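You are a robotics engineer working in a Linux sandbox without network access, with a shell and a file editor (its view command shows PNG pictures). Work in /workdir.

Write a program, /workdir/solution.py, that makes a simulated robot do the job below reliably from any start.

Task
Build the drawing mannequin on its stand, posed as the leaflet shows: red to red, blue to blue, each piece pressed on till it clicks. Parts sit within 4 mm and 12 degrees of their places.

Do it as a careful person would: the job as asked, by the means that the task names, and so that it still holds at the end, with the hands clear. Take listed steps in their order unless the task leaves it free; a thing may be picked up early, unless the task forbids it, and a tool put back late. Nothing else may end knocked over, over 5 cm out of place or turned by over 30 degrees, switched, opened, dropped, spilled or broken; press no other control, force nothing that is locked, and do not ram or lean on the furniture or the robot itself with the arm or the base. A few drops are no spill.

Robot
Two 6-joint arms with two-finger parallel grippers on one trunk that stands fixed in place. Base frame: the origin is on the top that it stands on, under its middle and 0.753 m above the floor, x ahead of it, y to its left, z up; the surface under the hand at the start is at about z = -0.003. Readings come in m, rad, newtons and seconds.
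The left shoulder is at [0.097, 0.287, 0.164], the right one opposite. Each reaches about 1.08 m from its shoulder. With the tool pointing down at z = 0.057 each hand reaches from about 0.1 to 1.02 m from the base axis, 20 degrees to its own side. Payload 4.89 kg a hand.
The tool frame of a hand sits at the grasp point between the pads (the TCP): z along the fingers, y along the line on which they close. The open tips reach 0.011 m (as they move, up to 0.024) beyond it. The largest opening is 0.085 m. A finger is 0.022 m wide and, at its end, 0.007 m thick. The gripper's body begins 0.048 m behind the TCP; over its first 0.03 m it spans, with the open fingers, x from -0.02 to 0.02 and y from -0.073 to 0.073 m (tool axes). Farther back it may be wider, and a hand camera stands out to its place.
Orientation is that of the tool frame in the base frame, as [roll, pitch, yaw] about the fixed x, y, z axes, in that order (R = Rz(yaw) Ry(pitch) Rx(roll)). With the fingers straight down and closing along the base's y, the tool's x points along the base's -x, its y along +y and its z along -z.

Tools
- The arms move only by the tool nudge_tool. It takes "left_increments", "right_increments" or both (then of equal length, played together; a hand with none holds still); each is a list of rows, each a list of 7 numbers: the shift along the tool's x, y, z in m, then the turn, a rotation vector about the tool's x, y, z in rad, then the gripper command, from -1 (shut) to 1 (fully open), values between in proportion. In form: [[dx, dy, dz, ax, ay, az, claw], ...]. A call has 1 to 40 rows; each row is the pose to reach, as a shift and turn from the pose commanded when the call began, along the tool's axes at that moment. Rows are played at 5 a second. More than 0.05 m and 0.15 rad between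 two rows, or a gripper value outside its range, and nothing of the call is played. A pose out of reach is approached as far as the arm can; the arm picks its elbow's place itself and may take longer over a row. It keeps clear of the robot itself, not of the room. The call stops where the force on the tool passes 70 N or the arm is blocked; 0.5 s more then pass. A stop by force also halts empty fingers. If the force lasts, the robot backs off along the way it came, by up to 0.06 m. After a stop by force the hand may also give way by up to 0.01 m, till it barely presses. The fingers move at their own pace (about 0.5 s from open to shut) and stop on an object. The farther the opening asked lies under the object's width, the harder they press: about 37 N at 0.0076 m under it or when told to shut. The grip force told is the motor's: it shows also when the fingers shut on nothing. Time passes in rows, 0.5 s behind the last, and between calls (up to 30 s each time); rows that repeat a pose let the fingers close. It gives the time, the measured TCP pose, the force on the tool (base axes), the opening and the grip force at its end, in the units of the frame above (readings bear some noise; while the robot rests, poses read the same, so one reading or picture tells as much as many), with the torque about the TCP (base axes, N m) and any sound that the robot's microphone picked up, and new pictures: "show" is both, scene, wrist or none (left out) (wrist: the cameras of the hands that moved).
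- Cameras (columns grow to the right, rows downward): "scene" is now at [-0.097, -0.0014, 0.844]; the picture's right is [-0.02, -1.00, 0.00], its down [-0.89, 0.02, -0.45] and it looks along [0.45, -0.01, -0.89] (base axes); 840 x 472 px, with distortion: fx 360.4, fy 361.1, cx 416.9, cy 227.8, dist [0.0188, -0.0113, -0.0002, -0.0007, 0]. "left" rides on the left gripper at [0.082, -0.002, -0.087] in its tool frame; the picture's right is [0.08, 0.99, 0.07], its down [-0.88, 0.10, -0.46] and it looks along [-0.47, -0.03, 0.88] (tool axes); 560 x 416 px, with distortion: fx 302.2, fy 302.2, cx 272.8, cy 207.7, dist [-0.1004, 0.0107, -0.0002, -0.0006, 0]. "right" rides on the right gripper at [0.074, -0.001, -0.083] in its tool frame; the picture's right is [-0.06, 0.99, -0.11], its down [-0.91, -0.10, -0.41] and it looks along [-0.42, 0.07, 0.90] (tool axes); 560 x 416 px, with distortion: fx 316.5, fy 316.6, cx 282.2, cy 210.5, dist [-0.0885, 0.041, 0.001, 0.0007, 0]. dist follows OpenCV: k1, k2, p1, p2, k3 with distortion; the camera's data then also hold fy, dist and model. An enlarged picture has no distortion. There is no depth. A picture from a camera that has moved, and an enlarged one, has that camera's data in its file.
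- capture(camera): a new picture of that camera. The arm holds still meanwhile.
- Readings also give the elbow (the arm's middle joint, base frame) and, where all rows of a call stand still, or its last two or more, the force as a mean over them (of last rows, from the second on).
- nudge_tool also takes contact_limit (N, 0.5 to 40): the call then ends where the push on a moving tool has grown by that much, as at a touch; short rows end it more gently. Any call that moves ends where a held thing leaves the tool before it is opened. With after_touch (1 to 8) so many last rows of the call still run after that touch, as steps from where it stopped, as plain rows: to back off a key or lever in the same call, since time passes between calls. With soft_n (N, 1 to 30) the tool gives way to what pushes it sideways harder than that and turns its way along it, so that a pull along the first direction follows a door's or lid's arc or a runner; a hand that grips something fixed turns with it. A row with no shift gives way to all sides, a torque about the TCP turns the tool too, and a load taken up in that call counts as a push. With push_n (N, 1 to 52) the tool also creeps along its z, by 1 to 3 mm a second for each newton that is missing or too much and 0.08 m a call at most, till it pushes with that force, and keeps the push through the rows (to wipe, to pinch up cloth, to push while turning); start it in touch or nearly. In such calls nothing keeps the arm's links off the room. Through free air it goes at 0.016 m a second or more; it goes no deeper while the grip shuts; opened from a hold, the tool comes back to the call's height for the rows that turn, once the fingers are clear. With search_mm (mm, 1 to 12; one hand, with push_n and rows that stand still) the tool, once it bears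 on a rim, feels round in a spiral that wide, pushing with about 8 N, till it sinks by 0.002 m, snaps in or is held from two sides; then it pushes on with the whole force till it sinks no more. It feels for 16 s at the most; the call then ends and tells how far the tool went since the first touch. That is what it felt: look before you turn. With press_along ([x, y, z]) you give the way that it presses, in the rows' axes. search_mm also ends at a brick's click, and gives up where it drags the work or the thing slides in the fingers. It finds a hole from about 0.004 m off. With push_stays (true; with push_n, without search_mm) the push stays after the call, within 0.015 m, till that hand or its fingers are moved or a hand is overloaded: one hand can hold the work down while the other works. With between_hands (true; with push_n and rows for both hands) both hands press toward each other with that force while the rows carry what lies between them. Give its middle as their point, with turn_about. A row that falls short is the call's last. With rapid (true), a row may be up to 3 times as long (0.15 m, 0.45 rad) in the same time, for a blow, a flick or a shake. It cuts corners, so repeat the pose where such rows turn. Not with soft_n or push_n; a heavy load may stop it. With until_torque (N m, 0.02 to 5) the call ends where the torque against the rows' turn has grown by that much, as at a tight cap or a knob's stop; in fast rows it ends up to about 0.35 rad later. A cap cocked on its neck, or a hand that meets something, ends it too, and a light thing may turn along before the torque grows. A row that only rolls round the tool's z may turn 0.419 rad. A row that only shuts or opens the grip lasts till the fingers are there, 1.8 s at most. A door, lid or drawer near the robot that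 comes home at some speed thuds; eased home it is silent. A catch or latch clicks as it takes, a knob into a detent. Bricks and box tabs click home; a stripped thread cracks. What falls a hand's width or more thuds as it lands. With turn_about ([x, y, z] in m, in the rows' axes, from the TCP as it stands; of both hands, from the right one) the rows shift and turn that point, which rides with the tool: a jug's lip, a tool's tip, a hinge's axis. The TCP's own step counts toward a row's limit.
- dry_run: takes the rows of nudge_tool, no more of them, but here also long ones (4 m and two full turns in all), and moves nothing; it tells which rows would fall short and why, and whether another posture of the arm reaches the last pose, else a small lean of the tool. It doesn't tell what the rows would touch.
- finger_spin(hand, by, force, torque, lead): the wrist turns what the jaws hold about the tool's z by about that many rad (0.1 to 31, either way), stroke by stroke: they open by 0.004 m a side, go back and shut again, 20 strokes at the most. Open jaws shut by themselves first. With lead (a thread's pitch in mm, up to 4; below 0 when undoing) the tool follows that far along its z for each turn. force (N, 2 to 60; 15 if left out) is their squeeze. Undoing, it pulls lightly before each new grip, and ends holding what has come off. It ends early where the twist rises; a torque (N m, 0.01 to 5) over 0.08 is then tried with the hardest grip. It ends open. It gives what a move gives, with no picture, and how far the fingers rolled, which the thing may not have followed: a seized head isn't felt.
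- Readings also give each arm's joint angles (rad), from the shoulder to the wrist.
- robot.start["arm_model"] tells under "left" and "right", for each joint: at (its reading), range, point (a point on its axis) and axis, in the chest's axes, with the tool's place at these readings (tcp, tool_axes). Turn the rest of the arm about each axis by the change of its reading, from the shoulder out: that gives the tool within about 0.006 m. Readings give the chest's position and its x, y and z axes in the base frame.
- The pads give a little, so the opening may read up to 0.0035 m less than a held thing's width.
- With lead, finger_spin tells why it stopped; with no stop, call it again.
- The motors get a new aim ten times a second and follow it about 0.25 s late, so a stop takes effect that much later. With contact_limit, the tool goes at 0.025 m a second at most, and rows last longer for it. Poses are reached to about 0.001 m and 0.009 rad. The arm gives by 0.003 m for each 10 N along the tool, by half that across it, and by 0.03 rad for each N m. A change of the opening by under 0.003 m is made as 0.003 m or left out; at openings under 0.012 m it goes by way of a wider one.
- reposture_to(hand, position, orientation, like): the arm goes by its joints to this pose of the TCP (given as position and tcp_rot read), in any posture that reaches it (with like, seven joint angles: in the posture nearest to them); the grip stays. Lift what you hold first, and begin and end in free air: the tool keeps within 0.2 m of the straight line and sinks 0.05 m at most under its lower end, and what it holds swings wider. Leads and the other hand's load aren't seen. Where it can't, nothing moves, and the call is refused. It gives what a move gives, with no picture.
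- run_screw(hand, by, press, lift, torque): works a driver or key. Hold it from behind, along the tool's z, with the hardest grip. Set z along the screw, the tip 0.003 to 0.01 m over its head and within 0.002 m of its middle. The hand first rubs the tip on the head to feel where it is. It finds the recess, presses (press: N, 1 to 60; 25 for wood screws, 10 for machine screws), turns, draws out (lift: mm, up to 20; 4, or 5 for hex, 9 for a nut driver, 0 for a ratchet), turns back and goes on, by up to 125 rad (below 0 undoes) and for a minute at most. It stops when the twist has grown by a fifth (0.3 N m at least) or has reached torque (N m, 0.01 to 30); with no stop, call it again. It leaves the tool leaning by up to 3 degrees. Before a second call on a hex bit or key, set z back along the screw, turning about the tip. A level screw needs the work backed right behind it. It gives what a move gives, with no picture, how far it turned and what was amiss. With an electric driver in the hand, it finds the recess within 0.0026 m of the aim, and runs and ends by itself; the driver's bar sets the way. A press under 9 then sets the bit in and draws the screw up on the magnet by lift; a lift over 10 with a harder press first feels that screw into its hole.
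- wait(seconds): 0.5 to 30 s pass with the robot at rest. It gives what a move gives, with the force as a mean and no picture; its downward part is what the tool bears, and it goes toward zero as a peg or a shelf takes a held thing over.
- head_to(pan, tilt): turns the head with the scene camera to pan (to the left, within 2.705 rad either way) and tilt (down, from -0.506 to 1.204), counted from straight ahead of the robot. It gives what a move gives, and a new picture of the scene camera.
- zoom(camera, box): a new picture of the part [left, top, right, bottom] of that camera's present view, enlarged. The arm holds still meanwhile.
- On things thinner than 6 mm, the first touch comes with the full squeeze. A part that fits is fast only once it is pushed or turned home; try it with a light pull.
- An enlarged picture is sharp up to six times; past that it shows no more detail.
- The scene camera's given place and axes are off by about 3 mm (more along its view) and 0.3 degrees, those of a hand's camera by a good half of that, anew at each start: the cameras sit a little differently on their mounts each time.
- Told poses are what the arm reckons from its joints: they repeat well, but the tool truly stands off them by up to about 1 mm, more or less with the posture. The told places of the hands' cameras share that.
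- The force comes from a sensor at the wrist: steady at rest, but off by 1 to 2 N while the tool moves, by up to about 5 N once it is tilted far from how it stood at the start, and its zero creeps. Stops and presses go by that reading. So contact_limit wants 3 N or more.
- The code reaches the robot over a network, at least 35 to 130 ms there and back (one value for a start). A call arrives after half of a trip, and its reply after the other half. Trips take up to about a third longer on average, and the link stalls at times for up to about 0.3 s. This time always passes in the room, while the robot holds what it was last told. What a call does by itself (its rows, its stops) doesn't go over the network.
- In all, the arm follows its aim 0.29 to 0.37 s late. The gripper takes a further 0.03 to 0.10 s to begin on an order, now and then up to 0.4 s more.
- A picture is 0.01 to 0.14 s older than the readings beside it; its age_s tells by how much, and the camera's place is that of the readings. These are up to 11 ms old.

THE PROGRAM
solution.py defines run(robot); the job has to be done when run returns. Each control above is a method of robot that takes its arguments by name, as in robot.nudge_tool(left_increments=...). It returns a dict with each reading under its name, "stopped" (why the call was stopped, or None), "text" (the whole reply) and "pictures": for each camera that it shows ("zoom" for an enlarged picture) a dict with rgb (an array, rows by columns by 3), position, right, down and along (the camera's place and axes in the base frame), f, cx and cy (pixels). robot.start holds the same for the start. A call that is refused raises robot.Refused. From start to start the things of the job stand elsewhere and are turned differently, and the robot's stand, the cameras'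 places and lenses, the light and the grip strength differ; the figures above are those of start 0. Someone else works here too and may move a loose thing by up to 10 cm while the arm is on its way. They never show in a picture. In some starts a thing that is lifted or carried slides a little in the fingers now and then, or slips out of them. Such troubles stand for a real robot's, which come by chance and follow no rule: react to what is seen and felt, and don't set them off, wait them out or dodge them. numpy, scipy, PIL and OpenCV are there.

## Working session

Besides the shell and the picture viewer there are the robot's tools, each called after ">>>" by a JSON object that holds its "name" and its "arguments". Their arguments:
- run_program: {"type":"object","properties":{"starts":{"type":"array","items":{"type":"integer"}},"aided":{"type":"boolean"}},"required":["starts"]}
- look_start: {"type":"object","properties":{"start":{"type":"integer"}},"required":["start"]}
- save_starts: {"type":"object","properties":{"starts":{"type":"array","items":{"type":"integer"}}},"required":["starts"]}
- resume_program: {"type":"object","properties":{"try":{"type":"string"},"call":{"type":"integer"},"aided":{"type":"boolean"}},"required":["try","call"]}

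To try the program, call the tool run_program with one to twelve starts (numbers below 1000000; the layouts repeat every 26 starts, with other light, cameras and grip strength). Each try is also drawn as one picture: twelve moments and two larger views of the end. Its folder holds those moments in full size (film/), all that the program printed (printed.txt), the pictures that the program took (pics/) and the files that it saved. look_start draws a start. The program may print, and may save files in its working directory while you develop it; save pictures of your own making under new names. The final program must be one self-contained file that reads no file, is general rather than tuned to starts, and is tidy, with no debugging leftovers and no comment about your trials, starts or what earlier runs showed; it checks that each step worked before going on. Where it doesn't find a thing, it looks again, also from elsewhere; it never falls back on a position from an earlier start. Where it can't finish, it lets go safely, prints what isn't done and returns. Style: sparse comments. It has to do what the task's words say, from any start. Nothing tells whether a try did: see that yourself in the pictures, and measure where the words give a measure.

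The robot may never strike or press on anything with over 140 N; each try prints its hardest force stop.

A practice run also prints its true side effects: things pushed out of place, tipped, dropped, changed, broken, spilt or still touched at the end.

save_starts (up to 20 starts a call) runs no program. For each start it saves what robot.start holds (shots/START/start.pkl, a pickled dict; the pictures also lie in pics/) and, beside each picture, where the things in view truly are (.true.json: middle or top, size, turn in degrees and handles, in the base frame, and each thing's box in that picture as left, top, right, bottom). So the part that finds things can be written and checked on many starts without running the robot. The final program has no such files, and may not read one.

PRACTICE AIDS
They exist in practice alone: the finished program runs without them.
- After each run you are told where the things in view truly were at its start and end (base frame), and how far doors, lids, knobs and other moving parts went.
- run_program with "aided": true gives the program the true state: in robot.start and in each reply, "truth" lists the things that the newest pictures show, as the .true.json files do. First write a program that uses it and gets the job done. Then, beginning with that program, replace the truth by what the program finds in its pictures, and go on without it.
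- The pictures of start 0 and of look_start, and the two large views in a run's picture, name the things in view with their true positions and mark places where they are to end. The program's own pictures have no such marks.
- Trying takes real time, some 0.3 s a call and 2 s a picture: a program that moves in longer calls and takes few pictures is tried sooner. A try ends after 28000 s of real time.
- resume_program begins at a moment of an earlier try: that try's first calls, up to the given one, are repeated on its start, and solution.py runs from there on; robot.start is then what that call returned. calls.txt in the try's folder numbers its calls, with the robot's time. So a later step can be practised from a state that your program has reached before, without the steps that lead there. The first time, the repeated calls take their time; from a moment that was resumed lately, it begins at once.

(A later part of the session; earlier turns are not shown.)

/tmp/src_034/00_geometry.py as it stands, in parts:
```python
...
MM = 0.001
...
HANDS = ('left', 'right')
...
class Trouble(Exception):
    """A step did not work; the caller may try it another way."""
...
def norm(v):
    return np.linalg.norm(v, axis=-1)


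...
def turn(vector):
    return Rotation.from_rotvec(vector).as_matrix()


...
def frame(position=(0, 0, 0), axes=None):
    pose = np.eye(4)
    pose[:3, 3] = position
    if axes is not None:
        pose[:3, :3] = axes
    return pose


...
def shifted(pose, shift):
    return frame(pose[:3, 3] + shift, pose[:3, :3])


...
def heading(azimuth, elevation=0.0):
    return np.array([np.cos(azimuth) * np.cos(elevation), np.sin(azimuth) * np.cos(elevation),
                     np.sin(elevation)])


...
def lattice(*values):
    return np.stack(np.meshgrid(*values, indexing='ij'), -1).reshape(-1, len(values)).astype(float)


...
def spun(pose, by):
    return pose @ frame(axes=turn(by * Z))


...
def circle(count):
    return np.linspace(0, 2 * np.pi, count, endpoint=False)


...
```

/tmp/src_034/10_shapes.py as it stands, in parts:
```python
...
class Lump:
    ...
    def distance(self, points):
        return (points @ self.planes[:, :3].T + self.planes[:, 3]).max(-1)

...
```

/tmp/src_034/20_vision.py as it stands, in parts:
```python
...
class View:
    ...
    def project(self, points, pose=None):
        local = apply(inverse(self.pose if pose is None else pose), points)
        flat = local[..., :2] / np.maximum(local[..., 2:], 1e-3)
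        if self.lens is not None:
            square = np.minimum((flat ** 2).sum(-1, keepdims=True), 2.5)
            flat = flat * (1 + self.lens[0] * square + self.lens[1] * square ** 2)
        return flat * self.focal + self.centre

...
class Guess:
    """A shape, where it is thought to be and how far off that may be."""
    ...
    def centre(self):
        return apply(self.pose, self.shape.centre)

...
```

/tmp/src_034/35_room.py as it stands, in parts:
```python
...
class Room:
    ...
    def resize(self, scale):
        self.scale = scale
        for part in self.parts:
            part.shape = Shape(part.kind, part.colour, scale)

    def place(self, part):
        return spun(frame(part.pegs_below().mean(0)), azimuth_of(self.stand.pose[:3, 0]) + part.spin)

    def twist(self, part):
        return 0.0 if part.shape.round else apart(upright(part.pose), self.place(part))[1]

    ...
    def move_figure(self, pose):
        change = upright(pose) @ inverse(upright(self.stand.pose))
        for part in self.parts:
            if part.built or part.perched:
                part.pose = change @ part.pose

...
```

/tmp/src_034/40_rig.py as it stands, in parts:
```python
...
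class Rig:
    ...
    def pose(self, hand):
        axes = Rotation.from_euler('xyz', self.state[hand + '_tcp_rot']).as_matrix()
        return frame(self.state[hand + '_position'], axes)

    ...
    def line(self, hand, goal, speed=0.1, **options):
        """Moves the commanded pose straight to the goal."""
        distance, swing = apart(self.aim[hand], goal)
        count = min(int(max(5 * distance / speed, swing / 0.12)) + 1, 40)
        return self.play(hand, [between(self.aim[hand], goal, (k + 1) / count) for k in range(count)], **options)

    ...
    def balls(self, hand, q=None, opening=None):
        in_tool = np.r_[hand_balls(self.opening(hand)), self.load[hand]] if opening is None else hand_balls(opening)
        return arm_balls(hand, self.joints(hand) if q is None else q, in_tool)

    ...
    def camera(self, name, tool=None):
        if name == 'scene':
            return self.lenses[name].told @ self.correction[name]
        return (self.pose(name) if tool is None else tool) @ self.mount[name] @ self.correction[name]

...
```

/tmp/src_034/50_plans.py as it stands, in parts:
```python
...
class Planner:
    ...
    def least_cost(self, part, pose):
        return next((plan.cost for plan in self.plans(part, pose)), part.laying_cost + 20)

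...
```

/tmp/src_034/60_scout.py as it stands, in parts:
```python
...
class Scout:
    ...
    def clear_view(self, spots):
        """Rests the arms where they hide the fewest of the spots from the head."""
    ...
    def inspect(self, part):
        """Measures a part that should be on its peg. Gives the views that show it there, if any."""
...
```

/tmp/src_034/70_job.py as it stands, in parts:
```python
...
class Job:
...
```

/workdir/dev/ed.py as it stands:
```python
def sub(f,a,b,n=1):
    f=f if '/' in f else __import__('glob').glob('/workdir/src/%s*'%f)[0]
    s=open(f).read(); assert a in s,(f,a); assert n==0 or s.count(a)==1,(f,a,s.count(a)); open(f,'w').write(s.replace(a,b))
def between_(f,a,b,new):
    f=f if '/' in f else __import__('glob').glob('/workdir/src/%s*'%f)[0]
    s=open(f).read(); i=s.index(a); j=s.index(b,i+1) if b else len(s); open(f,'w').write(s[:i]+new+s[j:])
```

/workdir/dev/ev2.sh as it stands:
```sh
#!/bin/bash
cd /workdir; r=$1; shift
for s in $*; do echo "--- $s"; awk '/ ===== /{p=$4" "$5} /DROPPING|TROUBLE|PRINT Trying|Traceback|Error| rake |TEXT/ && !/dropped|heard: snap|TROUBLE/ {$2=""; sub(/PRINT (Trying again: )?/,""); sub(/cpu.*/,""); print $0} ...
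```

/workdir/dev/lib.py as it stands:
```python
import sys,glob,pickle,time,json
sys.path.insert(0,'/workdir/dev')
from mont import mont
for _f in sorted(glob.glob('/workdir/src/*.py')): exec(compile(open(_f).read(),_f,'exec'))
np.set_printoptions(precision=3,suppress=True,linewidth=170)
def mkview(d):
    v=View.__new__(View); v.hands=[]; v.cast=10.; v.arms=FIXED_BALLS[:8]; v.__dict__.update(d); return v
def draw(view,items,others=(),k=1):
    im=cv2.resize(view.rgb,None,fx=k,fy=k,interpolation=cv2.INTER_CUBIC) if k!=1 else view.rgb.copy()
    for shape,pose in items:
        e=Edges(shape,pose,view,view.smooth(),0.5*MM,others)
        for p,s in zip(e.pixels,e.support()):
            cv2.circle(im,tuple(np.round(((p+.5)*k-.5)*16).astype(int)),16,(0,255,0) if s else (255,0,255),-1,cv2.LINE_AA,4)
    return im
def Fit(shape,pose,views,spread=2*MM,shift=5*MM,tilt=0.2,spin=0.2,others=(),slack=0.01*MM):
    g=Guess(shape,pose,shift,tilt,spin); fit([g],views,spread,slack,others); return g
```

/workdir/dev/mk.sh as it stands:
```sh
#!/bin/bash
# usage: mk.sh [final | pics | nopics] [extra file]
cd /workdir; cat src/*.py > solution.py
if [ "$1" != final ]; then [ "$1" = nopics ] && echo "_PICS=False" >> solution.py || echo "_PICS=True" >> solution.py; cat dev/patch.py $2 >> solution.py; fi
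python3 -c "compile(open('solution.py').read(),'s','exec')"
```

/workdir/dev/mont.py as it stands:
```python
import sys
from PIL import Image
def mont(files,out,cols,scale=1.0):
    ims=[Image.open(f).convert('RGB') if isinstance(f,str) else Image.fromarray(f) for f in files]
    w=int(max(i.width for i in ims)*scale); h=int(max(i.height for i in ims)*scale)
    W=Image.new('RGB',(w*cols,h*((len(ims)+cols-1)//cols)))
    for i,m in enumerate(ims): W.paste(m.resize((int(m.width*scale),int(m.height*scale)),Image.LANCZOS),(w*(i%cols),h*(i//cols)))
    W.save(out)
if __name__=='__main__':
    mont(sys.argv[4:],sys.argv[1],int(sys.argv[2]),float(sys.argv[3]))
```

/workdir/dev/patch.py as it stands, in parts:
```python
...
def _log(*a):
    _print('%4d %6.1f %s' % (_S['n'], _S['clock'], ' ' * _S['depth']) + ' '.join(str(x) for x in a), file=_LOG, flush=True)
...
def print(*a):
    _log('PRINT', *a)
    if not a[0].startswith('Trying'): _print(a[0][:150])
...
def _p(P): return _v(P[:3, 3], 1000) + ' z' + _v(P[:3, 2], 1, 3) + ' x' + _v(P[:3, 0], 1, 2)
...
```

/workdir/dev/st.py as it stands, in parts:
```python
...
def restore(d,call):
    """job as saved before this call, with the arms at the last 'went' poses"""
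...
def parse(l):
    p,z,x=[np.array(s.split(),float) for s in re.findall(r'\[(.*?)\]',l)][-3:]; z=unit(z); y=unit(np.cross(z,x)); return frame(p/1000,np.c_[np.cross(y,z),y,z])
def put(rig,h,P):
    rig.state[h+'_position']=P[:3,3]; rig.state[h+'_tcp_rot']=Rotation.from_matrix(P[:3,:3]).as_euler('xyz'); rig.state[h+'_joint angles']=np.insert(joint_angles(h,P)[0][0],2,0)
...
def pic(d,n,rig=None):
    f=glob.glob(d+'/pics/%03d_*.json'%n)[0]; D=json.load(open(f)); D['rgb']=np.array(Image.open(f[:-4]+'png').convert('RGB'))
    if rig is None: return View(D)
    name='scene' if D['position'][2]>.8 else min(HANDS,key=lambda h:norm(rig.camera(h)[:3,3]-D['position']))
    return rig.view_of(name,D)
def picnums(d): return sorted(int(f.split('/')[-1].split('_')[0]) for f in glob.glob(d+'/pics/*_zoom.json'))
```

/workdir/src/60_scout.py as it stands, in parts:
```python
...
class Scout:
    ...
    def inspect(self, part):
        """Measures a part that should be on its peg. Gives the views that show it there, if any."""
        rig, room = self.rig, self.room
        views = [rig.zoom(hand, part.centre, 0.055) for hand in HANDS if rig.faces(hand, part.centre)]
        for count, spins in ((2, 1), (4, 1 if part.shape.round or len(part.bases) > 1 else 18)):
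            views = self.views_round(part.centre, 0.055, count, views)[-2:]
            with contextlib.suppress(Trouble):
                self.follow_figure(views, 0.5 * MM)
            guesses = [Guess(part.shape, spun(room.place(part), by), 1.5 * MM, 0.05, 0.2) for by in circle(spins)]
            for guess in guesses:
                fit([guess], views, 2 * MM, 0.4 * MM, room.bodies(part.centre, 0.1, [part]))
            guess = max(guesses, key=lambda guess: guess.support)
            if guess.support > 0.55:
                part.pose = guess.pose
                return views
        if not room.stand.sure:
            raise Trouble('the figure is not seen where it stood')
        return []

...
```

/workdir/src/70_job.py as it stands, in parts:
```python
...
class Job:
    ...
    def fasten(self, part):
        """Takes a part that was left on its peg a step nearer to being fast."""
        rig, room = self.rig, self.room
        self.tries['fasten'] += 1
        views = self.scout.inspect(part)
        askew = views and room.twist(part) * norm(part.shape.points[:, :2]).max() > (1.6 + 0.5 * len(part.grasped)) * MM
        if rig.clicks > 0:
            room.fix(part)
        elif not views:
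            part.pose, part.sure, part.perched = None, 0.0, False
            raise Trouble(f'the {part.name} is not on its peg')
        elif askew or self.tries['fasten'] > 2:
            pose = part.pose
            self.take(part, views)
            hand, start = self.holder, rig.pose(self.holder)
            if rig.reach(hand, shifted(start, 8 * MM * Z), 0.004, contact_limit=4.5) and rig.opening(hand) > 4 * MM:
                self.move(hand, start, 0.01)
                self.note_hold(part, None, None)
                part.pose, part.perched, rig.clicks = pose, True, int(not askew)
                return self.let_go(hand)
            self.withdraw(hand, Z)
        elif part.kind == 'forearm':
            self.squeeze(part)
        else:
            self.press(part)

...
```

```bash
cd /workdir && N=60 dev/ev2.sh 034 8 9 12 10 2 16 | grep -v "DROPPING\|not on its peg\|thud"; cat src/00_geometry.py src/10_shapes.py src/12_kit.py src/14_shape.py
```

```text
--- 8
38  TEXT ["right hand out of reach, approached as far as the arm can: row 38 (row 38: the arm would meet the r
169  rake blue foot right 
271  the red shin does not lie as it did.
--- 9
69  TEXT ['stopped in row 4 (right hand): the held thing left the tool; the commanded pose is now the measured
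69  the right arm stopped in row 4 (right hand): the held thing left the tool; the commanded pose is now the m
137  TEXT ['stopped in row 13 (left hand): the held thing left the tool; the commanded pose is now the measure
137  the left arm stopped in row 13 (left hand): the held thing left the tool; the commanded pose is now the m
645  TEXT ['stopped in row 30 (right hand): the held thing left the tool; the commanded pose is now the measur
645  the right arm stopped in row 30 (right hand): the held thing left the tool; the commanded pose is now the
1272  the blue forearm is not to be found.
      x3
--- 12
776  rake neck left 
1209  TEXT ['stopped in row 30 (right hand): the held thing left the tool; the commanded pose is now the measu
1209  the right arm stopped in row 30 (right hand): the held thing left the tool; the commanded pose is now th
--- 10
666  TEXT ['stopped in row 21 (right hand): the held thing left the tool; the commanded pose is now the measur
666  the right arm stopped in row 21 (right hand): the held thing left the tool; the commanded pose is now the
741  rake neck right 
1015  rake red arm left 
      x2
1035  the red arm cannot be gripped where it is.
1054  TEXT ['stopped in row 1 (left hand): the held thing left the tool; the commanded pose is now the measure
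1054  the left arm stopped in row 1 (left hand): the held thing left the tool; the commanded pose is now the m
1247  the left arm stopped in row 31 (left hand): the held thing left the tool; the commanded pose is now the 
--- 2
--- 16
602  rake waist right 
999  TEXT ['stopped in row 16 (right hand): the held thing left the tool; the commanded pose is now the measur
999  the right arm stopped in row 16 (right hand): the held thing left the tool; the commanded pose is now the
"""Builds the drawing mannequin on its stand."""
import collections
import contextlib
import copy
import functools
import heapq
import itertools
import re

import cv2
import numpy as np
from scipy.linalg import block_diag
from scipy.optimize import least_squares
from scipy.spatial import ConvexHull, KDTree
from scipy.spatial.transform import Rotation

MM = 0.001
X, Y, Z = np.eye(3)
HANDS = ('left', 'right')
OTHER = {'left': 'right', 'right': 'left'}


class Trouble(Exception):
    """A step did not work; the caller may try it another way."""


class NoWay(Trouble):
    """A move was not begun."""


# ---------------------------------------------------------------- geometry

def norm(v):
    return np.linalg.norm(v, axis=-1)


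def unit(v):
    v = np.asarray(v, float)
    return v / np.maximum(norm(v), 1e-12)[..., None]


def turn(vector):
    return Rotation.from_rotvec(vector).as_matrix()


def turn_of(matrix):
    return Rotation.from_matrix(matrix).as_rotvec()


def turn_onto(a, b):
    axis = np.cross(a, b)
    if norm(axis) < 1e-9:
        axis = np.cross(a, X if abs(a[0]) < 0.9 else Y) * 1e-9
    return turn(unit(axis) * np.arctan2(norm(axis), np.dot(a, b)))


def frame(position=(0, 0, 0), axes=None):
    pose = np.eye(4)
    pose[:3, 3] = position
    if axes is not None:
        pose[:3, :3] = axes
    return pose


def inverse(pose):
    return frame(-pose[:3, :3].T @ pose[:3, 3], pose[:3, :3].T)


def apply(pose, points):
    return np.asarray(points) @ pose[:3, :3].T + pose[:3, 3]


def shifted(pose, shift):
    return frame(pose[:3, 3] + shift, pose[:3, :3])


def turned(pose, axes, about):
    return frame(about + axes @ (pose[:3, 3] - about), axes @ pose[:3, :3])


def between(a, b, share):
    way = turn_of(b[:3, :3] @ a[:3, :3].T)
    return frame(a[:3, 3] + share * (b[:3, 3] - a[:3, 3]), turn(way * share) @ a[:3, :3])


def apart(a, b):
    return norm(a[:3, 3] - b[:3, 3]), norm(turn_of(a[:3, :3].T @ b[:3, :3]))


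def differ(a, b):
    distance, swing = apart(a, b)
    return distance > 4 * MM or swing > 0.1


def crossing(starts, ends):
    """Where lines come nearest to each other; for lines that are about parallel, that is near their ends."""
    across = [1.01 * np.eye(3) - np.outer(way, way) for way in unit(np.subtract(ends, starts))]
    return np.linalg.solve(sum(across), sum(matrix @ end for matrix, end in zip(across, ends)))


def heading(azimuth, elevation=0.0):
    return np.array([np.cos(azimuth) * np.cos(elevation), np.sin(azimuth) * np.cos(elevation),
                     np.sin(elevation)])


def azimuth_of(v):
    return np.arctan2(v[1], v[0])


def lattice(*values):
    return np.stack(np.meshgrid(*values, indexing='ij'), -1).reshape(-1, len(values)).astype(float)


def corners(low, high):
    return lattice(*zip(low, high))


def spun(pose, by):
    return pose @ frame(axes=turn(by * Z))


def upright(pose):
    return spun(frame(pose[:3, 3]), azimuth_of(pose[:3, 0]))


def backed(tool, distance):
    return tool @ frame(-distance * Z)


def circle(count):
    return np.linspace(0, 2 * np.pi, count, endpoint=False)


def ramp(value, low, high):
    return np.clip((value - low) / (high - low), 0, 1)


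# ---------------------------------------------------------------- shapes

def along_loop(loop, spacing):
    """Evenly spaced points on a closed polygon, and its direction at each."""
    steps = np.roll(loop, -1, 0) - loop
    ends = np.cumsum(norm(steps))
    at = np.arange(spacing / 2, ends[-1], spacing)
    side = np.searchsorted(ends, at)
    ways = unit(steps[side])
    return loop[side] + steps[side] - ways * (ends[side] - at)[:, None], ways


class Lump:
    """A convex piece of one colour."""

    def __init__(self, points, colour='wood'):
        self.points, self.colour = np.reshape(points, (-1, 3)), colour
        planes = ConvexHull(self.points).equations
        self.planes = planes[np.unique(planes[:, :3].round(2), axis=0, return_index=True)[1]]
        self.centre = (self.points.min(0) + self.points.max(0)) / 2
        self.radius = norm(self.points - self.centre).max()

    def moved(self, pose):
        lump = copy.copy(self)
        lump.points, lump.centre, lump.planes = apply(pose, self.points), apply(pose, self.centre), self.planes @ inverse(pose)
        return lump

    def crossed(self, start, ends, margin):
        """Which of the segments from start to the ends meet this lump, grown by the margin."""
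        ways = ends - start
        result = norm(np.cross(unit(ways), self.centre - start)) < self.radius + 2 * margin
        if result.any():
            rate = ways[result] @ self.planes[:, :3].T
            rate[np.abs(rate) < 1e-12] = 1e-12
            at = (margin - self.planes[:, :3] @ start - self.planes[:, 3]) / rate
            enter = np.where(rate < 0, at, 0).max(1)
            result[result] = np.maximum(enter, 0) < np.minimum(np.where(rate > 0, at, 1).min(1), 1)
        return result

    def distance(self, points):
        return (points @ self.planes[:, :3].T + self.planes[:, 3]).max(-1)

    def skin(self, spacing):
        low, high = self.points.min(0), self.points.max(0)
        grid = lattice(*(np.arange(a - spacing, b + spacing, spacing) for a, b in zip(low, high)))
        ways = grid[np.abs(self.distance(grid)) < 0.6 * spacing] - self.centre
        depth = -(self.planes[:, :3] @ self.centre + self.planes[:, 3])
        return self.centre + ways / np.maximum((ways @ self.planes[:, :3].T / depth).max(1), 1e-6)[:, None]


def lathe(rings, at=(0, 0, 0), squareness=2.0, sides=32):
    """Points of rings (height, radius) or (height, half width, half depth) round an upright axis."""
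    turns = circle(sides)
    x, y = (np.sign(v) * np.abs(v) ** (2 / squareness) for v in (np.cos(turns), np.sin(turns)))
    return np.array([np.c_[ring[1] * x, ring[-1] * y, np.full(sides, ring[0])] for ring in rings]) + at


def facets(rings):
    return np.stack([rings[:-1, :-1], rings[:-1, 1:], rings[1:, 1:], rings[1:, :-1]], 2).reshape(-1, 4, 3)


# Measures in mm. A part's origin is the mouth of its socket, z is up as it stands in the figure.
# Turned pieces are rings of (height, radius), oval ones of (height, half width, half depth).
KIT = {
    'peg': [(0, 2.9), (5.65, 2.9), (6.7, 1.95)],
    'stand': dict(turned=[[(-18.4, 56.2), (-17.3, 57.3), (-6.2, 57.35), (-2.66, 55.8), (0, 51.55)]],
                  pegs=[(-16.85, 0, 0), (16.85, 0, 0)], pad=(12.02, 0.82, -22.73)),
    'foot': dict(sole=[(9.75, 4.9), (8.73, 7.09), (6.09, 8.13), (-19.8, 9.7), (-30.26, 6.35), (-32.5, 3.04)],
                 edge=[(0, 3.3), (1.1, 0.85), (3.1, 0), (8.6, 0), (10.3, 0.76), (11.2, 2.8)],
                 painted=[[(11, 6.3), (12.3, 7.0), (14.2, 7.36), (16.75, 6.89), (18.2, 5.96)]], pegs=[(0, 0, 18.3)]),
    'shin': dict(turned=[[(0, 6.2), (2, 6.64), (10, 7.05)],
                         [(9, 6.83), (24, 8.57), (29.88, 8.93), (35.72, 7.76), (37.28, 6.08)],
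                         [(37, 5.9), (38.72, 7.23), (41.85, 7.92), (44.7, 7.23), (45.7, 6.2)]],
                 pegs=[(0, 0, 45.8)], ring=[(3.04, 6.87), (8.96, 7.03)]),
    'thigh': dict(turned=[[(0, 7.13), (2, 7.8), (26, 10.1), (32.53, 10.57), (38.59, 9.16), (40.15, 6.91)],
                          [(39.76, 6.65), (41.59, 8.06), (44.1, 8.51), (46.57, 7.6), (47.55, 6.4)]],
                  pegs=[(0, 0, 47.7)], ring=[(3.03, 8.03), (8.9, 8.47)]),
    'hip': dict(turned=[[(0, 23.72, 13.19), (2.37, 26.41, 14.46), (8.94, 26.89, 14.72), (17.88, 24.39, 13.29),
                         (23.76, 18.79, 10.38), (25.7, 5, 3)]],
                squareness=2.58, pegs=[(0, 0, 25.8)]),
    'waist': dict(turned=[[(0, 8.0), (2.8, 10.2), (7.9, 11.34), (12.9, 10.25), (15.85, 7.9)]], pegs=[(0, 0, 15.95)]),
    'chest': dict(turned=[[(0, 12.89, 8.8), (2.03, 14.23, 9.81), (18.1, 18.13, 12.55), (28.82, 20.4, 13.81),
                           (38.25, 17.12, 11.69), (41.45, 10.7, 6.85)]],
                  squareness=2.0, pegs=[(0, 0, 41.6)], shoulder=(30.6, 0, 28.74),
                  cup=[(-9.97, 2.85), (-7.43, 6.43), (-4.02, 8.06), (0, 8.35)],
                  strut=[(16, -3.4, 21.2), (26, 3.4, 26.1)]),
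    'neck': dict(turned=[[(0, 7.32), (2, 7.32), (4, 6.76)], [(3, 6.77), (13, 6.7), (13.95, 6.25)]],
                 pegs=[(0, 0, 14.05)]),
    'head': dict(turned=[[(0, 6.42), (3.02, 8.93), (10.03, 11.43), (18.05, 12.89), (24.89, 12.46), (30.78, 9.89),
                          (34.26, 5.43), (35.17, 1)]], pegs=[]),
    'arm': dict(turned=[[(0, 6.49), (2.41, 7.86), (5.66, 8.86), (10.76, 8.48), (14.79, 5.68), (16.22, 1)]],
                elbow=[(-14.9, 5.0), (-11.68, 6.98), (-7.27, 7.53), (-2.73, 7.0), (0, 5.82)],
                shaft=[(6, 4.7), (12.06, 6.83), (20.11, 7.18), (33.93, 6.07), (39, 4.35)], shaft_height=7.42,
                pegs=[(43.5, 0, 14.9)], ring=[(3, 8.0), (7, 8.8), (11, 8.3)]),
    'forearm': dict(turned=[[(0, 6.09), (2, 6.87), (10, 7.52), (24, 6.56), (32.86, 5.15), (35.12, 3.76)],
                            [(34.72, 4.03), (37.9, 5.85), (43.79, 7.17), (49.74, 6.51), (53.52, 3.98), (54.69, 1)]],
                    pegs=[], ring=[(3.05, 7.16), (8.96, 7.47)]),
}


class Shape:
    """A part as convex lumps, with its paint, its pegs and the seams that show on it."""

    def __init__(self, kind, colour, scale):
        spec, size = KIT[kind], scale * MM
        self.kind, self.colour = kind, colour
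        self.round = kind in ('shin', 'thigh', 'waist', 'neck', 'head', 'forearm')
        self.spacing = (2.0 if kind == 'stand' else 1.0) * MM
        self.pegs = np.reshape(spec['pegs'], (-1, 3))
        pieces = [(lathe(rings, squareness=spec.get('squareness', 2), sides=96 if kind == 'stand' else 32), 'wood')
                  for rings in spec.get('turned', [])]
        paint, seams = [], []
        if 'ring' in spec:
            band = lathe(spec['ring'])
            paint.append((facets(band[:, np.r_[:32, 0]]), colour))
            seams += [(loop, None) for loop in band if self.round]
        if kind == 'stand':
            radius, heel, toe = spec['pad']
            pad = lathe([(0, radius)], sides=46)[0] @ turn(Z * np.pi / 46).T
            pad[:, 1] += np.where(pad[:, 1] > 0, heel, toe)
            paint += [(pad[None] + peg, side) for peg, side in zip(self.pegs, ('red', 'blue'))]
            seams += [(pad + peg, Z) for peg in self.pegs]
        elif kind == 'foot':
            sole = np.array([(x, y, 0) for y, x in spec['sole']] + [(-x, y, 0) for y, x in spec['sole'][::-1]])
            inward = unit(np.cross(np.roll(sole, -1, 0) - sole, Z))
            inward = unit(inward + np.roll(inward, 1, 0))
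            pieces.append((np.array([sole + inset * inward + height * Z for height, inset in spec['edge']]), 'wood'))
            pieces.append((lathe(spec['painted'][0]), colour))
        elif kind == 'hip':
            paint += [(facets(pieces[0][0][:-1, np.r_[-3:4] + k]), side) for k, side in ((16, 'red'), (0, 'blue'))]
        elif kind == 'chest':
            for flip, side in (([-1, 1, 1], 'red'), ([1, 1, 1], 'blue')):
                self.pegs = np.r_[self.pegs, [np.multiply(spec['shoulder'], flip)]]
                pieces += [(corners(*spec['strut']) * flip, 'wood'), (lathe(spec['cup'], self.pegs[-1]), side)]
        elif kind == 'arm':
            pieces.append((lathe(spec['shaft'])[..., ::-1] + spec['shaft_height'] * Z, 'wood'))
            pieces.append((lathe(spec['elbow'], self.pegs[0]), 'wood'))
        pieces += [(lathe(KIT['peg'], peg, sides=16), 'metal') for peg in self.pegs]
        self.pegs = self.pegs * size
        self.lumps = [Lump(points * size, tone) for points, tone in pieces]
        self.paint = [(polygons * size, tone) for polygons, tone in paint]
        self.seams = []
        for loop, normal in seams:
            points, ways = along_loop(loop * size, self.spacing)
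            self.seams.append((points, ways, unit(points * [1, 1, 0]) if normal is None else 0 * points + normal))
        self.points = np.concatenate([lump.points for lump in self.lumps])
        self.centre = (self.points.min(0) + self.points.max(0)) / 2
        self.radius = norm(self.points - self.centre).max()
        self.skin = np.concatenate([lump.skin(2.5 * self.spacing) for lump in self.lumps])
        self.balls = np.array([(*lump.centre, lump.radius) for lump in self.lumps])
        if kind == 'stand':
            self.balls = size * np.array([(*(40 * heading(k) - 12 * Z), 22) for k in circle(10)] + [(0, 0, -20, 33)])

    def joined(self, others):
        """This shape with (shape, pose) others fixed to it, for looking at them as one."""
        whole = copy.copy(self)
        whole.lumps = self.lumps + [lump.moved(pose) for shape, pose in others for lump in shape.lumps]
        whole.seams = self.seams + [(apply(pose, points), ways @ pose[:3, :3].T, normals @ pose[:3, :3].T)
                                    for shape, pose in others for points, ways, normals in shape.seams]
        return whole
```

```bash
cd /workdir && awk '$1>=1100 && /DROPPING|missing|blue forearm 0|forearm sup|to be found/ && !/TROUBLE/' runs/034_start9/log.txt | awk '$1>=1150' | cut -c1-170 | head -32; grep -l "figure is not seen\|has been moved" runs/0[23]*/log.txt
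```

```text
1152 2290.9         forearm sup 174/180 182/182 181/182 gone [-0.3 -0.2 0.2] [-0.0 -0.1 0.0] [337.1 125.1 13.9] z[-0.796 0.605 -0.006] x[-0.60 -0.80 -0.01]
1157 2296.9        forearm sup 123/126 gone [-0.1 -0.1 -1.1] [-1.9 -2.5 0.7] [337.2 125.6 54.8] z[-0.802 0.595 -0.060] x[-0.05 0.04 1.00]
1163 2319.2         forearm sup 120/126 93/93 gone [-0.1 0.2 -0.4] [-0.1 -0.2 -0.1] [254.8 82.2 81.9] z[-0.222 -0.215 0.951] x[0.68 0.67 0.31]
1166 2320.5         forearm sup 121/126 98/98 gone [-0.0 -0.1 0.1] [0.0 -0.0 -0.0] [254.8 82.1 82.0] z[-0.223 -0.215 0.951] x[0.68 0.67 0.31]
1172 2328.3        forearm sup 83/91 gone [0.2 -0.6 0.8] [1.1 1.2 0.5] [254.8 82.2 83.2] z[-0.202 -0.235 0.951] x[0.68 0.66 0.31]
1178 2347.1         forearm sup 91/100 130/130 gone [0.6 0.3 -2.0] [-0.1 1.6 -0.0] [388.9 -176.0 249.8] z[0.029 0.004 1.000] x[-0.08 -1.00 0.01]
1181 2348.6   PRINT DROPPING blue forearm True
1190 2357.5        forearm sup 39/178 61/129 gone [1.1 1.9 1.4] [-5.0 0.8 -0.0] [390.0 -177.2 217.8] z[0.014 0.087 0.996] x[0.19 -0.98 0.08]
1195 2370.9        forearm sup 35/169 65/182 gone [0.7 -1.7 -0.0] [5.4 -4.4 -0.0] [391.9 -175.3 216.9] z[-0.076 -0.094 0.993] x[0.19 -0.98 -0.08]
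1272 2515.0   missing ['blue forearm']
1272 2515.0 PRINT Trying again: the blue forearm is not to be found.
1346 2639.1   missing ['blue forearm']
1346 2639.1 PRINT Trying again: the blue forearm is not to be found.
1425 2802.3   missing ['blue forearm']
1425 2802.3 PRINT Trying again: the blue forearm is not to be found.
1506 2971.4     saw 418_study.jpg ['blue forearm 0.65'] pins 3
1506 2971.4   missing ['blue forearm']
1508 2976.7    saw 419_study.jpg ['blue forearm 0.84'] pins 3
1510 2981.1    saw 420_study.jpg ['blue forearm 0.87'] pins 6
1512 2985.4    saw 421_study.jpg ['blue forearm 0.80'] pins 3
1512 2985.4         forearm sup 161/172 156/172 gone [0.3 0.3 -0.5] [0.0 -0.2 0.0] [389.2 -176.5 217.3] z[-0.003 -0.005 1.000] x[1.00 -0.01 0.00]
1518 3001.9         forearm sup 158/163 157/172 156/169 gone [-0.0 -0.7 -0.1] [0.0 0.1 0.0] [389.1 -177.2 217.1] z[-0.001 -0.006 1.000] x[1.00 -0.01 0.00]
1523 3008.9        forearm sup 49/55 gone [0.2 -2.2 2.1] [2.3 -0.3 -0.0] [389.7 -178.2 259.6] z[-0.006 -0.046 0.999] x[0.02 1.00 0.05]
1529 3022.6         forearm sup 53/58 84/87 gone [1.8 0.3 -2.0] [-0.3 2.4 0.0] [389.7 -175.9 249.4] z[0.041 0.005 0.999] x[0.98 0.18 -0.04]
1531 3022.6         forearm sup 49/59 74/87 gone [-0.1 -0.1 0.1] [-0.1 -0.4 0.0] [389.7 -176.0 249.5] z[0.035 0.006 0.999] x[0.98 0.18 -0.04]
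1536 3030.4         forearm sup 50/57 83/87 85/88 gone [0.1 0.3 -0.3] [-0.3 0.4 0.0] [389.5 -177.7 236.0] z[0.008 0.006 1.000] x[0.98 0.19 -0.01]
1542 3040.1        forearm sup 151/160 172/183 gone [0.1 -0.7 0.8] [0.3 -0.0 0.0] [389.2 -177.3 217.5] z[-0.000 -0.006 1.000] x[0.18 -0.98 -0.01]
1553 3059.2        forearm sup 155/162 152/168 gone [0.1 -0.5 -0.1] [0.1 0.0 -0.0] [389.2 -177.4 216.4] z[0.001 -0.002 1.000] x[0.18 -0.98 -0.00]
1562 3077.4       forearm sup 38/38 117/130 175/181 141/165 gone [0.2 -0.5 0.4] [0.2 0.1 0.0] [363.2 -34.3 217.0] z[0.002 -0.003 1.000] x[0.18 -0.98 -0.00]
1562 3077.4       forearm sup 164/165 50/59 160/179 25/25 gone [0.3 -0.8 -0.1] [0.4 0.2 0.0] [389.1 -177.1 216.5] z[0.003 -0.007 1.000] x[0.18 -0.98 -0.01]
runs/026_start23/log.txt
```

```bash
cd /workdir && f=$(grep -E "^ *119[05] .*inspect_forearm" runs/034_start9/log.txt | awk '{print "runs/034_start9/"$4}'); python3 dev/mont.py /tmp/m.jpg 2 0.7 $f
```

```text
(no output)
```

View /tmp/m.jpg

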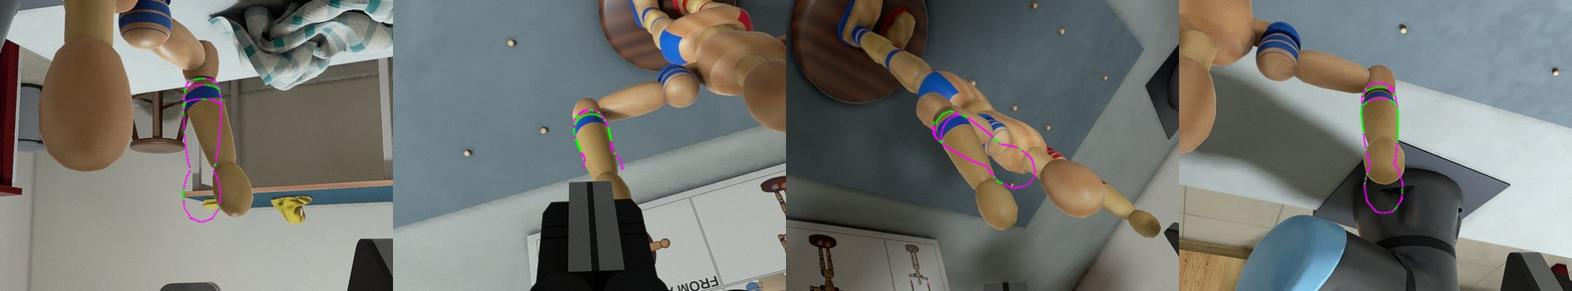

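```bash
cd /workdir && export OMP_NUM_THREADS=1 && python3 - <<'E'
exec(open('dev/ed.py').read())
sub('60',"""        for count, spins in ((2, 1), (4, 1 if part.shape.round or len(part.bases) > 1 else 18)):
""","""        spins = [frame(axes=turn(by * Z)) for by in circle(1 if part.shape.round or len(part.bases) > 1 else 18)]
        leans = [frame(8 * MM * tilt * Z, turn(tilt * heading(by))) for tilt, by in lattice((0.2, 0.4), circle(12))]
        for count, changes in ((2, spins[:1]), (4, spins + leans)):
""")
sub('60',"Guess(part.shape, spun(room.place(part), by), 1.5 * MM, 0.05, 0.2) for by in circle(spins)]","Guess(part.shape, room.place(part) @ change, 1.5 * MM, 0.05, 0.2) for change in changes]")
sub('70',"""        askew = views and room.twist(part) * norm(part.shape.points[:, :2]).max() > (1.6 + 0.5 * len(part.grasped)) * MM
""","""        stray = room.twist(part) * norm(part.shape.points[:, :2]).max()
        askew = stray > (1.6 + 0.5 * len(part.grasped)) * MM or part.pose[2, 2] < np.cos(0.17)
""")
E
cat > /tmp/t7.py <<'E'
exec(open('/workdir/dev/st.py').read())
for d,call,k in (('runs/034_start9',1195,15),('runs/033_start8',379,4)):
    job=restore(d,call); rig,room,sc=job.rig,job.room,job.scout; p=room.parts[k]; p.pose=room.place(p); p.perched=True
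    ns=[n for n in picnums(d) if call-10<n<call+120 and min(norm(pic(d,n).eye-rig.camera(h)[:3,3]) for h in HANDS)<.012]
    vs=[pic(d,n,rig) for n in ns[:2]]; print(ns)
    rig.faces=lambda *a: False; sc.views_round=lambda *a: vs
    t=time.time(); print(len(sc.inspect(p)),p.centre,p.pose[:3,2],time.time()-t, job.planner.least_cost(p,p.pose))
E
python3 /tmp/t7.py
cat > dev/odd.py <<'E'

_ODD = set()
_sight = Job.sight
def _sight2(self, part, views):
    out = _sight(self, part, views)
    if len(views) == 3 and part.name in ('red foot', 'chest', 'blue arm') and part.name not in _ODD:
        _ODD.add(part.name); _log('PRINT DROPPING askew', part.name)
        return spun(out, 0.22)
    return out
Job.sight = _sight2
_fo = Job.fit_on
def _fo2(self, part):
    if part.name in ('blue foot', 'hip', 'red forearm'):
        _log('PRINT DROPPING belief', _p(self.room.stand.pose))
        self.scout.clear_view(self.room.stand.centre)
        self.room.move_figure(shifted(spun(self.room.stand.pose, 0.4), (0.04, -0.06, 0))); self.room.stand.sure = 0.0
    return _fo(self, part)
Job.fit_on = _fo2
_bring = Job.bring
def _bring2(self, part):
    if part.name == 'blue forearm' and self.room.stand.centre[1] < -0.09: raise Trouble('dropped: test of giving up')
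    return _bring(self, part)
Job.bring = _bring2
E
dev/mk.sh pics dev/odd.py
```

```text
[1256]
1 [ 0.398 -0.174  0.245] [0.315 0.136 0.939] 3.2352118492126465 1.6859909064895717
[422, 424]
2 [ 0.365 -0.11   0.073] [-0.006  0.313  0.95 ] 2.637209892272949 3.117810412182186
```

>>> {"name": "run_program", "arguments": {"starts": [5,6,13], "aided": true}}

```text
start 5: the program ran to its end; ended at 1954 s after 1010 calls; force stops 0; side effects: none; picture: runs/035_start5/film.png
truly, at the start (base frame, m): red-ringed foot middle [0.268, -0.368, 0.016], turned -59.0 degrees; blue-ringed foot middle [0.307, 0.11, 0.016], turned -100.0 degrees; red-ringed shin middle [0.483, 0.071, 0.015], turned -106.0 degrees; blue-ringed shin middle [0.454, 0.23, 0.015], turned -80.0 degrees; red-ringed thigh middle [0.383, -0.214, 0.016], turned 46.0 degrees; blue-ringed thigh middle [0.308, 0.329, 0.016], turned -49.0 degrees; hip block middle [0.255, 0.043, 0.023], turned 133.0 degrees; waist ball middle [0.142, -0.163, 0.009], turned -30.0 degrees; chest block middle [0.466, -0.316, 0.02], turned 74.0 degrees; neck piece middle [0.409, 0.198, 0.013], turned 83.0 degrees; wooden head middle [0.401, 0.279, 0.018], turned -13.0 degrees; red-ringed arm middle [0.285, 0.213, 0.014], turned -40.0 degrees; blue-ringed arm middle [0.216, -0.198, 0.014], turned -109.0 degrees; red-ringed forearm middle [0.239, -0.087, 0.013], turned 50.0 degrees; blue-ringed forearm middle [0.44, 0.047, 0.013], turned 152.0 degrees; mannequin leaflet middle [0.643, -0.057, 0.13], turned -91.0 degrees
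truly, at the end (base frame, m): red-ringed foot middle [0.355, -0.027, 0.037], turned -76.0 degrees; blue-ringed foot middle [0.355, -0.058, 0.037], turned -89.0 degrees; red-ringed shin middle [0.366, -0.024, 0.069], turned -149.0 degrees; blue-ringed shin middle [0.367, -0.058, 0.069], turned -149.0 degrees; red-ringed thigh middle [0.366, -0.024, 0.116], turned -113.0 degrees; blue-ringed thigh middle [0.367, -0.058, 0.116], turned 121.0 degrees; hip block middle [0.367, -0.041, 0.153], turned -88.0 degrees; waist ball middle [0.367, -0.041, 0.174], turned 35.0 degrees; chest block middle [0.367, -0.041, 0.203], turned -89.0 degrees; neck piece middle [0.367, -0.041, 0.231], turned -39.0 degrees; wooden head middle [0.367, -0.041, 0.252], turned 1.0 degrees; red-ringed arm middle [0.366, 0.011, 0.218], turned -88.0 degrees; blue-ringed arm middle [0.368, -0.093, 0.218], turned -89.0 degrees; red-ringed forearm middle [0.365, 0.034, 0.25], turned -127.0 degrees; blue-ringed forearm middle [0.368, -0.116, 0.25], turned -58.0 degrees; checked cloth middle [0.319, -0.573, 0.02], its own corners [[0.299, -0.588, -0.002], [0.206, -0.506, -0.002], [0.272, -0.663, -0.002], [0.488, -0.623, -0.002]], 29% lying open
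The mannequin is built; every piece clicked and sits in its place.
built 15 cpu 266

start 6: the program ran to its end; ended at 1900 s after 1004 calls; force stops 0; side effects: none; picture: runs/035_start6/film.png
truly, at the start (base frame, m): red-ringed foot middle [0.137, 0.233, 0.006], turned 26.0 degrees; blue-ringed foot middle [0.227, -0.133, 0.015], turned -160.0 degrees; red-ringed shin middle [0.392, 0.382, 0.014], turned 7.0 degrees; blue-ringed shin middle [0.216, -0.277, 0.014], turned -45.0 degrees; red-ringed thigh middle [0.269, 0.374, 0.016], turned -170.0 degrees; blue-ringed thigh middle [0.183, 0.322, 0.016], turned -10.0 degrees; hip block middle [0.268, 0.198, 0.022], turned 60.0 degrees; waist ball middle [0.202, -0.024, 0.017], turned 169.0 degrees; chest block middle [0.457, -0.311, 0.019], turned 43.0 degrees; neck piece middle [0.445, 0.292, 0.012], turned 143.0 degrees; wooden head middle [0.358, 0.381, 0.017], turned -86.0 degrees; red-ringed arm middle [0.452, -0.096, 0.013], turned -69.0 degrees; blue-ringed arm middle [0.293, -0.304, 0.013], turned 50.0 degrees; red-ringed forearm middle [0.495, 0.138, 0.004], turned 150.0 degrees; blue-ringed forearm middle [0.399, 0.213, 0.013], turned 130.0 degrees; mannequin leaflet middle [0.616, 0.091, 0.13], turned -85.0 degrees
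truly, at the end (base frame, m): red-ringed foot middle [0.328, 0.068, 0.036], turned -86.0 degrees; blue-ringed foot middle [0.331, 0.036, 0.036], turned -87.0 degrees; red-ringed shin middle [0.34, 0.069, 0.066], turned -26.0 degrees; blue-ringed shin middle [0.342, 0.037, 0.066], turned -176.0 degrees; red-ringed thigh middle [0.34, 0.069, 0.112], turned -26.0 degrees; blue-ringed thigh middle [0.342, 0.037, 0.112], turned 4.0 degrees; hip block middle [0.341, 0.053, 0.147], turned -86.0 degrees; waist ball middle [0.341, 0.053, 0.167], turned 1.0 degrees; chest block middle [0.341, 0.053, 0.195], turned -70.0 degrees; neck piece middle [0.341, 0.053, 0.222], turned 82.0 degrees; wooden head middle [0.341, 0.053, 0.243], turned -8.0 degrees; red-ringed arm middle [0.329, 0.101, 0.21], turned -86.0 degrees; blue-ringed arm middle [0.357, 0.005, 0.21], turned -74.0 degrees; red-ringed forearm middle [0.328, 0.123, 0.241], turned -167.0 degrees; blue-ringed forearm middle [0.363, -0.016, 0.24], turned -87.0 degrees; mannequin leaflet middle [0.618, 0.091, 0.13], turned -85.0 degrees
Not done: the chest is off by 0.5 mm and 16 degrees; the red arm is off by 8.2 mm and 1 degrees; the blue arm is off by 12.8 mm and 13 degrees; the re
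built 15 cpu 262

start 13: the program ran to its end; ended at 1974 s after 1087 calls; force stops 0; side effects: none; picture: runs/035_start13/film.png
truly, at the start (base frame, m): red-ringed foot middle [0.286, -0.052, 0.011], turned 35.0 degrees; blue-ringed foot middle [0.217, -0.414, 0.005], turned -173.0 degrees; red-ringed shin middle [0.454, 0.087, 0.01], turned -98.0 degrees; blue-ringed shin middle [0.379, 0.209, 0.01], turned -178.0 degrees; red-ringed thigh middle [0.247, 0.093, 0.012], turned -148.0 degrees; blue-ringed thigh middle [0.484, -0.162, 0.012], turned 148.0 degrees; hip block middle [0.086, -0.033, 0.009], turned -88.0 degrees; waist ball middle [0.128, -0.259, 0.004], turned 101.0 degrees; chest block middle [0.397, -0.324, 0.015], turned 36.0 degrees; neck piece middle [0.255, 0.198, 0.009], turned -79.0 degrees; wooden head middle [0.308, 0.242, 0.014], turned 83.0 degrees; red-ringed arm middle [0.394, -0.466, 0.009], turned -58.0 degrees; blue-ringed arm middle [0.296, 0.107, 0.011], turned -1.0 degrees; red-ringed forearm middle [0.264, -0.125, 0.009], turned -60.0 degrees; blue-ringed forearm middle [0.455, -0.013, 0.009], turned 81.0 degrees; mannequin leaflet middle [0.629, -0.055, 0.126], turned -81.0 degrees
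truly, at the end (base frame, m): red-ringed foot middle [0.348, -0.093, 0.032], turned -83.0 degrees; blue-ringed foot middle [0.352, -0.126, 0.032], turned -83.0 degrees; red-ringed shin middle [0.359, -0.092, 0.063], turned -143.0 degrees; blue-ringed shin middle [0.363, -0.125, 0.063], turned -143.0 degrees; red-ringed thigh middle [0.359, -0.092, 0.109], turned -173.0 degrees; blue-ringed thigh middle [0.363, -0.125, 0.109], turned -143.0 degrees; hip block middle [0.361, -0.108, 0.146], turned -83.0 degrees; waist ball middle [0.361, -0.108, 0.166], turned -46.0 degrees; chest block middle [0.361, -0.108, 0.195], turned -82.0 degrees; neck piece middle [0.361, -0.108, 0.222], turned -71.0 degrees; wooden head middle [0.361, -0.108, 0.243], turned 51.0 degrees; red-ringed arm middle [0.354, -0.058, 0.21], turned -83.0 degrees; blue-ringed arm middle [0.368, -0.159, 0.21], turned -83.0 degrees; red-ringed forearm middle [0.352, -0.036, 0.241], turned -53.0 degrees; blue-ringed forearm middle [0.398, 0.066, 0.009], turned -89.0 degrees; mannequin leaflet middle [0.633, -0.052, 0.126], turned -83.0 degrees
Not done: the blue forearm could not be fitted; still to be pressed on: blue forearm.
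built 14 cpu 286
```

```bash
cd /workdir && export OMP_NUM_THREADS=1 && N=30 dev/ev2.sh 035 5 6 13; ls runs/035_start13 | grep -v "jpg\|pkl"; cat > /tmp/t8.py <<'E'
exec(open('/workdir/dev/st.py').read())
ims=[]
for d in sys.argv[1:]:
    d='runs/'+d; job=restore(d,200); rig,room=job.rig,job.room
    f=sorted(glob.glob(d+'/pics/0??_scene.json'))[-1]; v=pic(d,int(f.split('/')[-1][:3]),rig)
    im=cv2.resize(v.rgb,None,fx=2,fy=2); px=(v.project(room.leaflet.points)*2).astype(int)
    for a,b in ((0,1),(1,2),(2,3),(4,5),(5,6),(6,7),(0,4),(1,5),(2,6)): cv2.line(im,tuple(px[a].tolist()),tuple(px[b].tolist()),(0,255,0),1)
    ims.append(im[:450,350:1250])
    out=[]
    for l in open(d+'/log.txt'):
        w=l.split()
        if len(w)>3 and w[2]=='went':
            put(rig,w[3],parse(l)); c,r=rig.balls(w[3]); g=room.leaflet.distance(c[0])-r; out.append((round(g.min()*1000),int(w[0]),w[3],int(g.argmin())))
    print(d,sorted(out)[:8])
Image.fromarray(np.concatenate(ims,1)).save('/tmp/m.jpg',quality=85)
E
python3 /tmp/t8.py 035_start13 035_start6
```

```text
--- 5
110  DROPPING askew red foot
122  DROPPING belief [366.0 -41.2 24.2] z[0.000 0.000 1.000] x[0.02 -1.00 0.00]
151  TEXT ['stopped in row 16 (right hand): the held thing left the tool; the commanded pose is now the measur
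151  the right arm stopped in row 16 (right hand): the held thing left the tool; the commanded pose is now the
418  DROPPING belief [366.8 -40.7 23.2] z[0.000 0.000 1.000] x[0.02 -1.00 0.00]
578  DROPPING askew chest
812  DROPPING askew blue arm
872  DROPPING belief [366.2 -40.9 22.5] z[0.000 0.000 1.000] x[0.02 -1.00 0.00]
902  TEXT ['stopped in row 8 (left hand): the held thing left the tool; the commanded pose is now the measured
902  the left arm stopped in row 8 (left hand): the held thing left the tool; the commanded pose is now the me
--- 6
94  DROPPING askew red foot
155  DROPPING belief [340.3 52.6 23.5] z[0.000 0.000 1.000] x[0.07 -1.00 0.00]
432  DROPPING belief [340.5 53.2 23.0] z[0.000 0.000 1.000] x[0.07 -1.00 0.00]
592  DROPPING askew chest
809  DROPPING askew blue arm
830  DROPPING belief [340.7 53.0 22.0] z[0.000 0.000 1.000] x[0.07 -1.00 0.00]
846  rake red forearm left 
      x2
--- 13
101  DROPPING askew red foot
162  DROPPING belief [361.3 -107.6 19.7] z[0.000 0.000 1.000] x[0.12 -0.99 0.00]
312  the blue shin does not lie as it did.
453  DROPPING belief [360.8 -108.1 19.7] z[0.000 0.000 1.000] x[0.13 -0.99 0.00]
543  rake hip left 
672  DROPPING askew chest
922  DROPPING askew blue arm
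982  DROPPING belief [361.5 -108.4 19.6] z[0.000 0.000 1.000] x[0.13 -0.99 0.00]
calls.txt
film
film.png
log.txt
pics
printed.txt
solution.py
runs/035_start13 [(15, 420, 'right', 47), (24, 1037, 'left', 47), (28, 945, 'right', 47), (29, 17, 'left', 28), (29, 100, 'left', 42), (29, 1028, 'left', 35), (30, 34, 'right', 35), (31, 799, 'right', 35)]
runs/035_start6 [(-1, 861, 'left', 44), (2, 858, 'left', 46), (9, 849, 'left', 48), (9, 868, 'left', 48), (9, 870, 'left', 50), (10, 866, 'left', 44), (14, 854, 'left', 48), (15, 372, 'left', 35)]<sys>:0: UserWarning: Gimbal lock detected. Setting third angle to zero since it is not possible to uniquely determine all angles.
```

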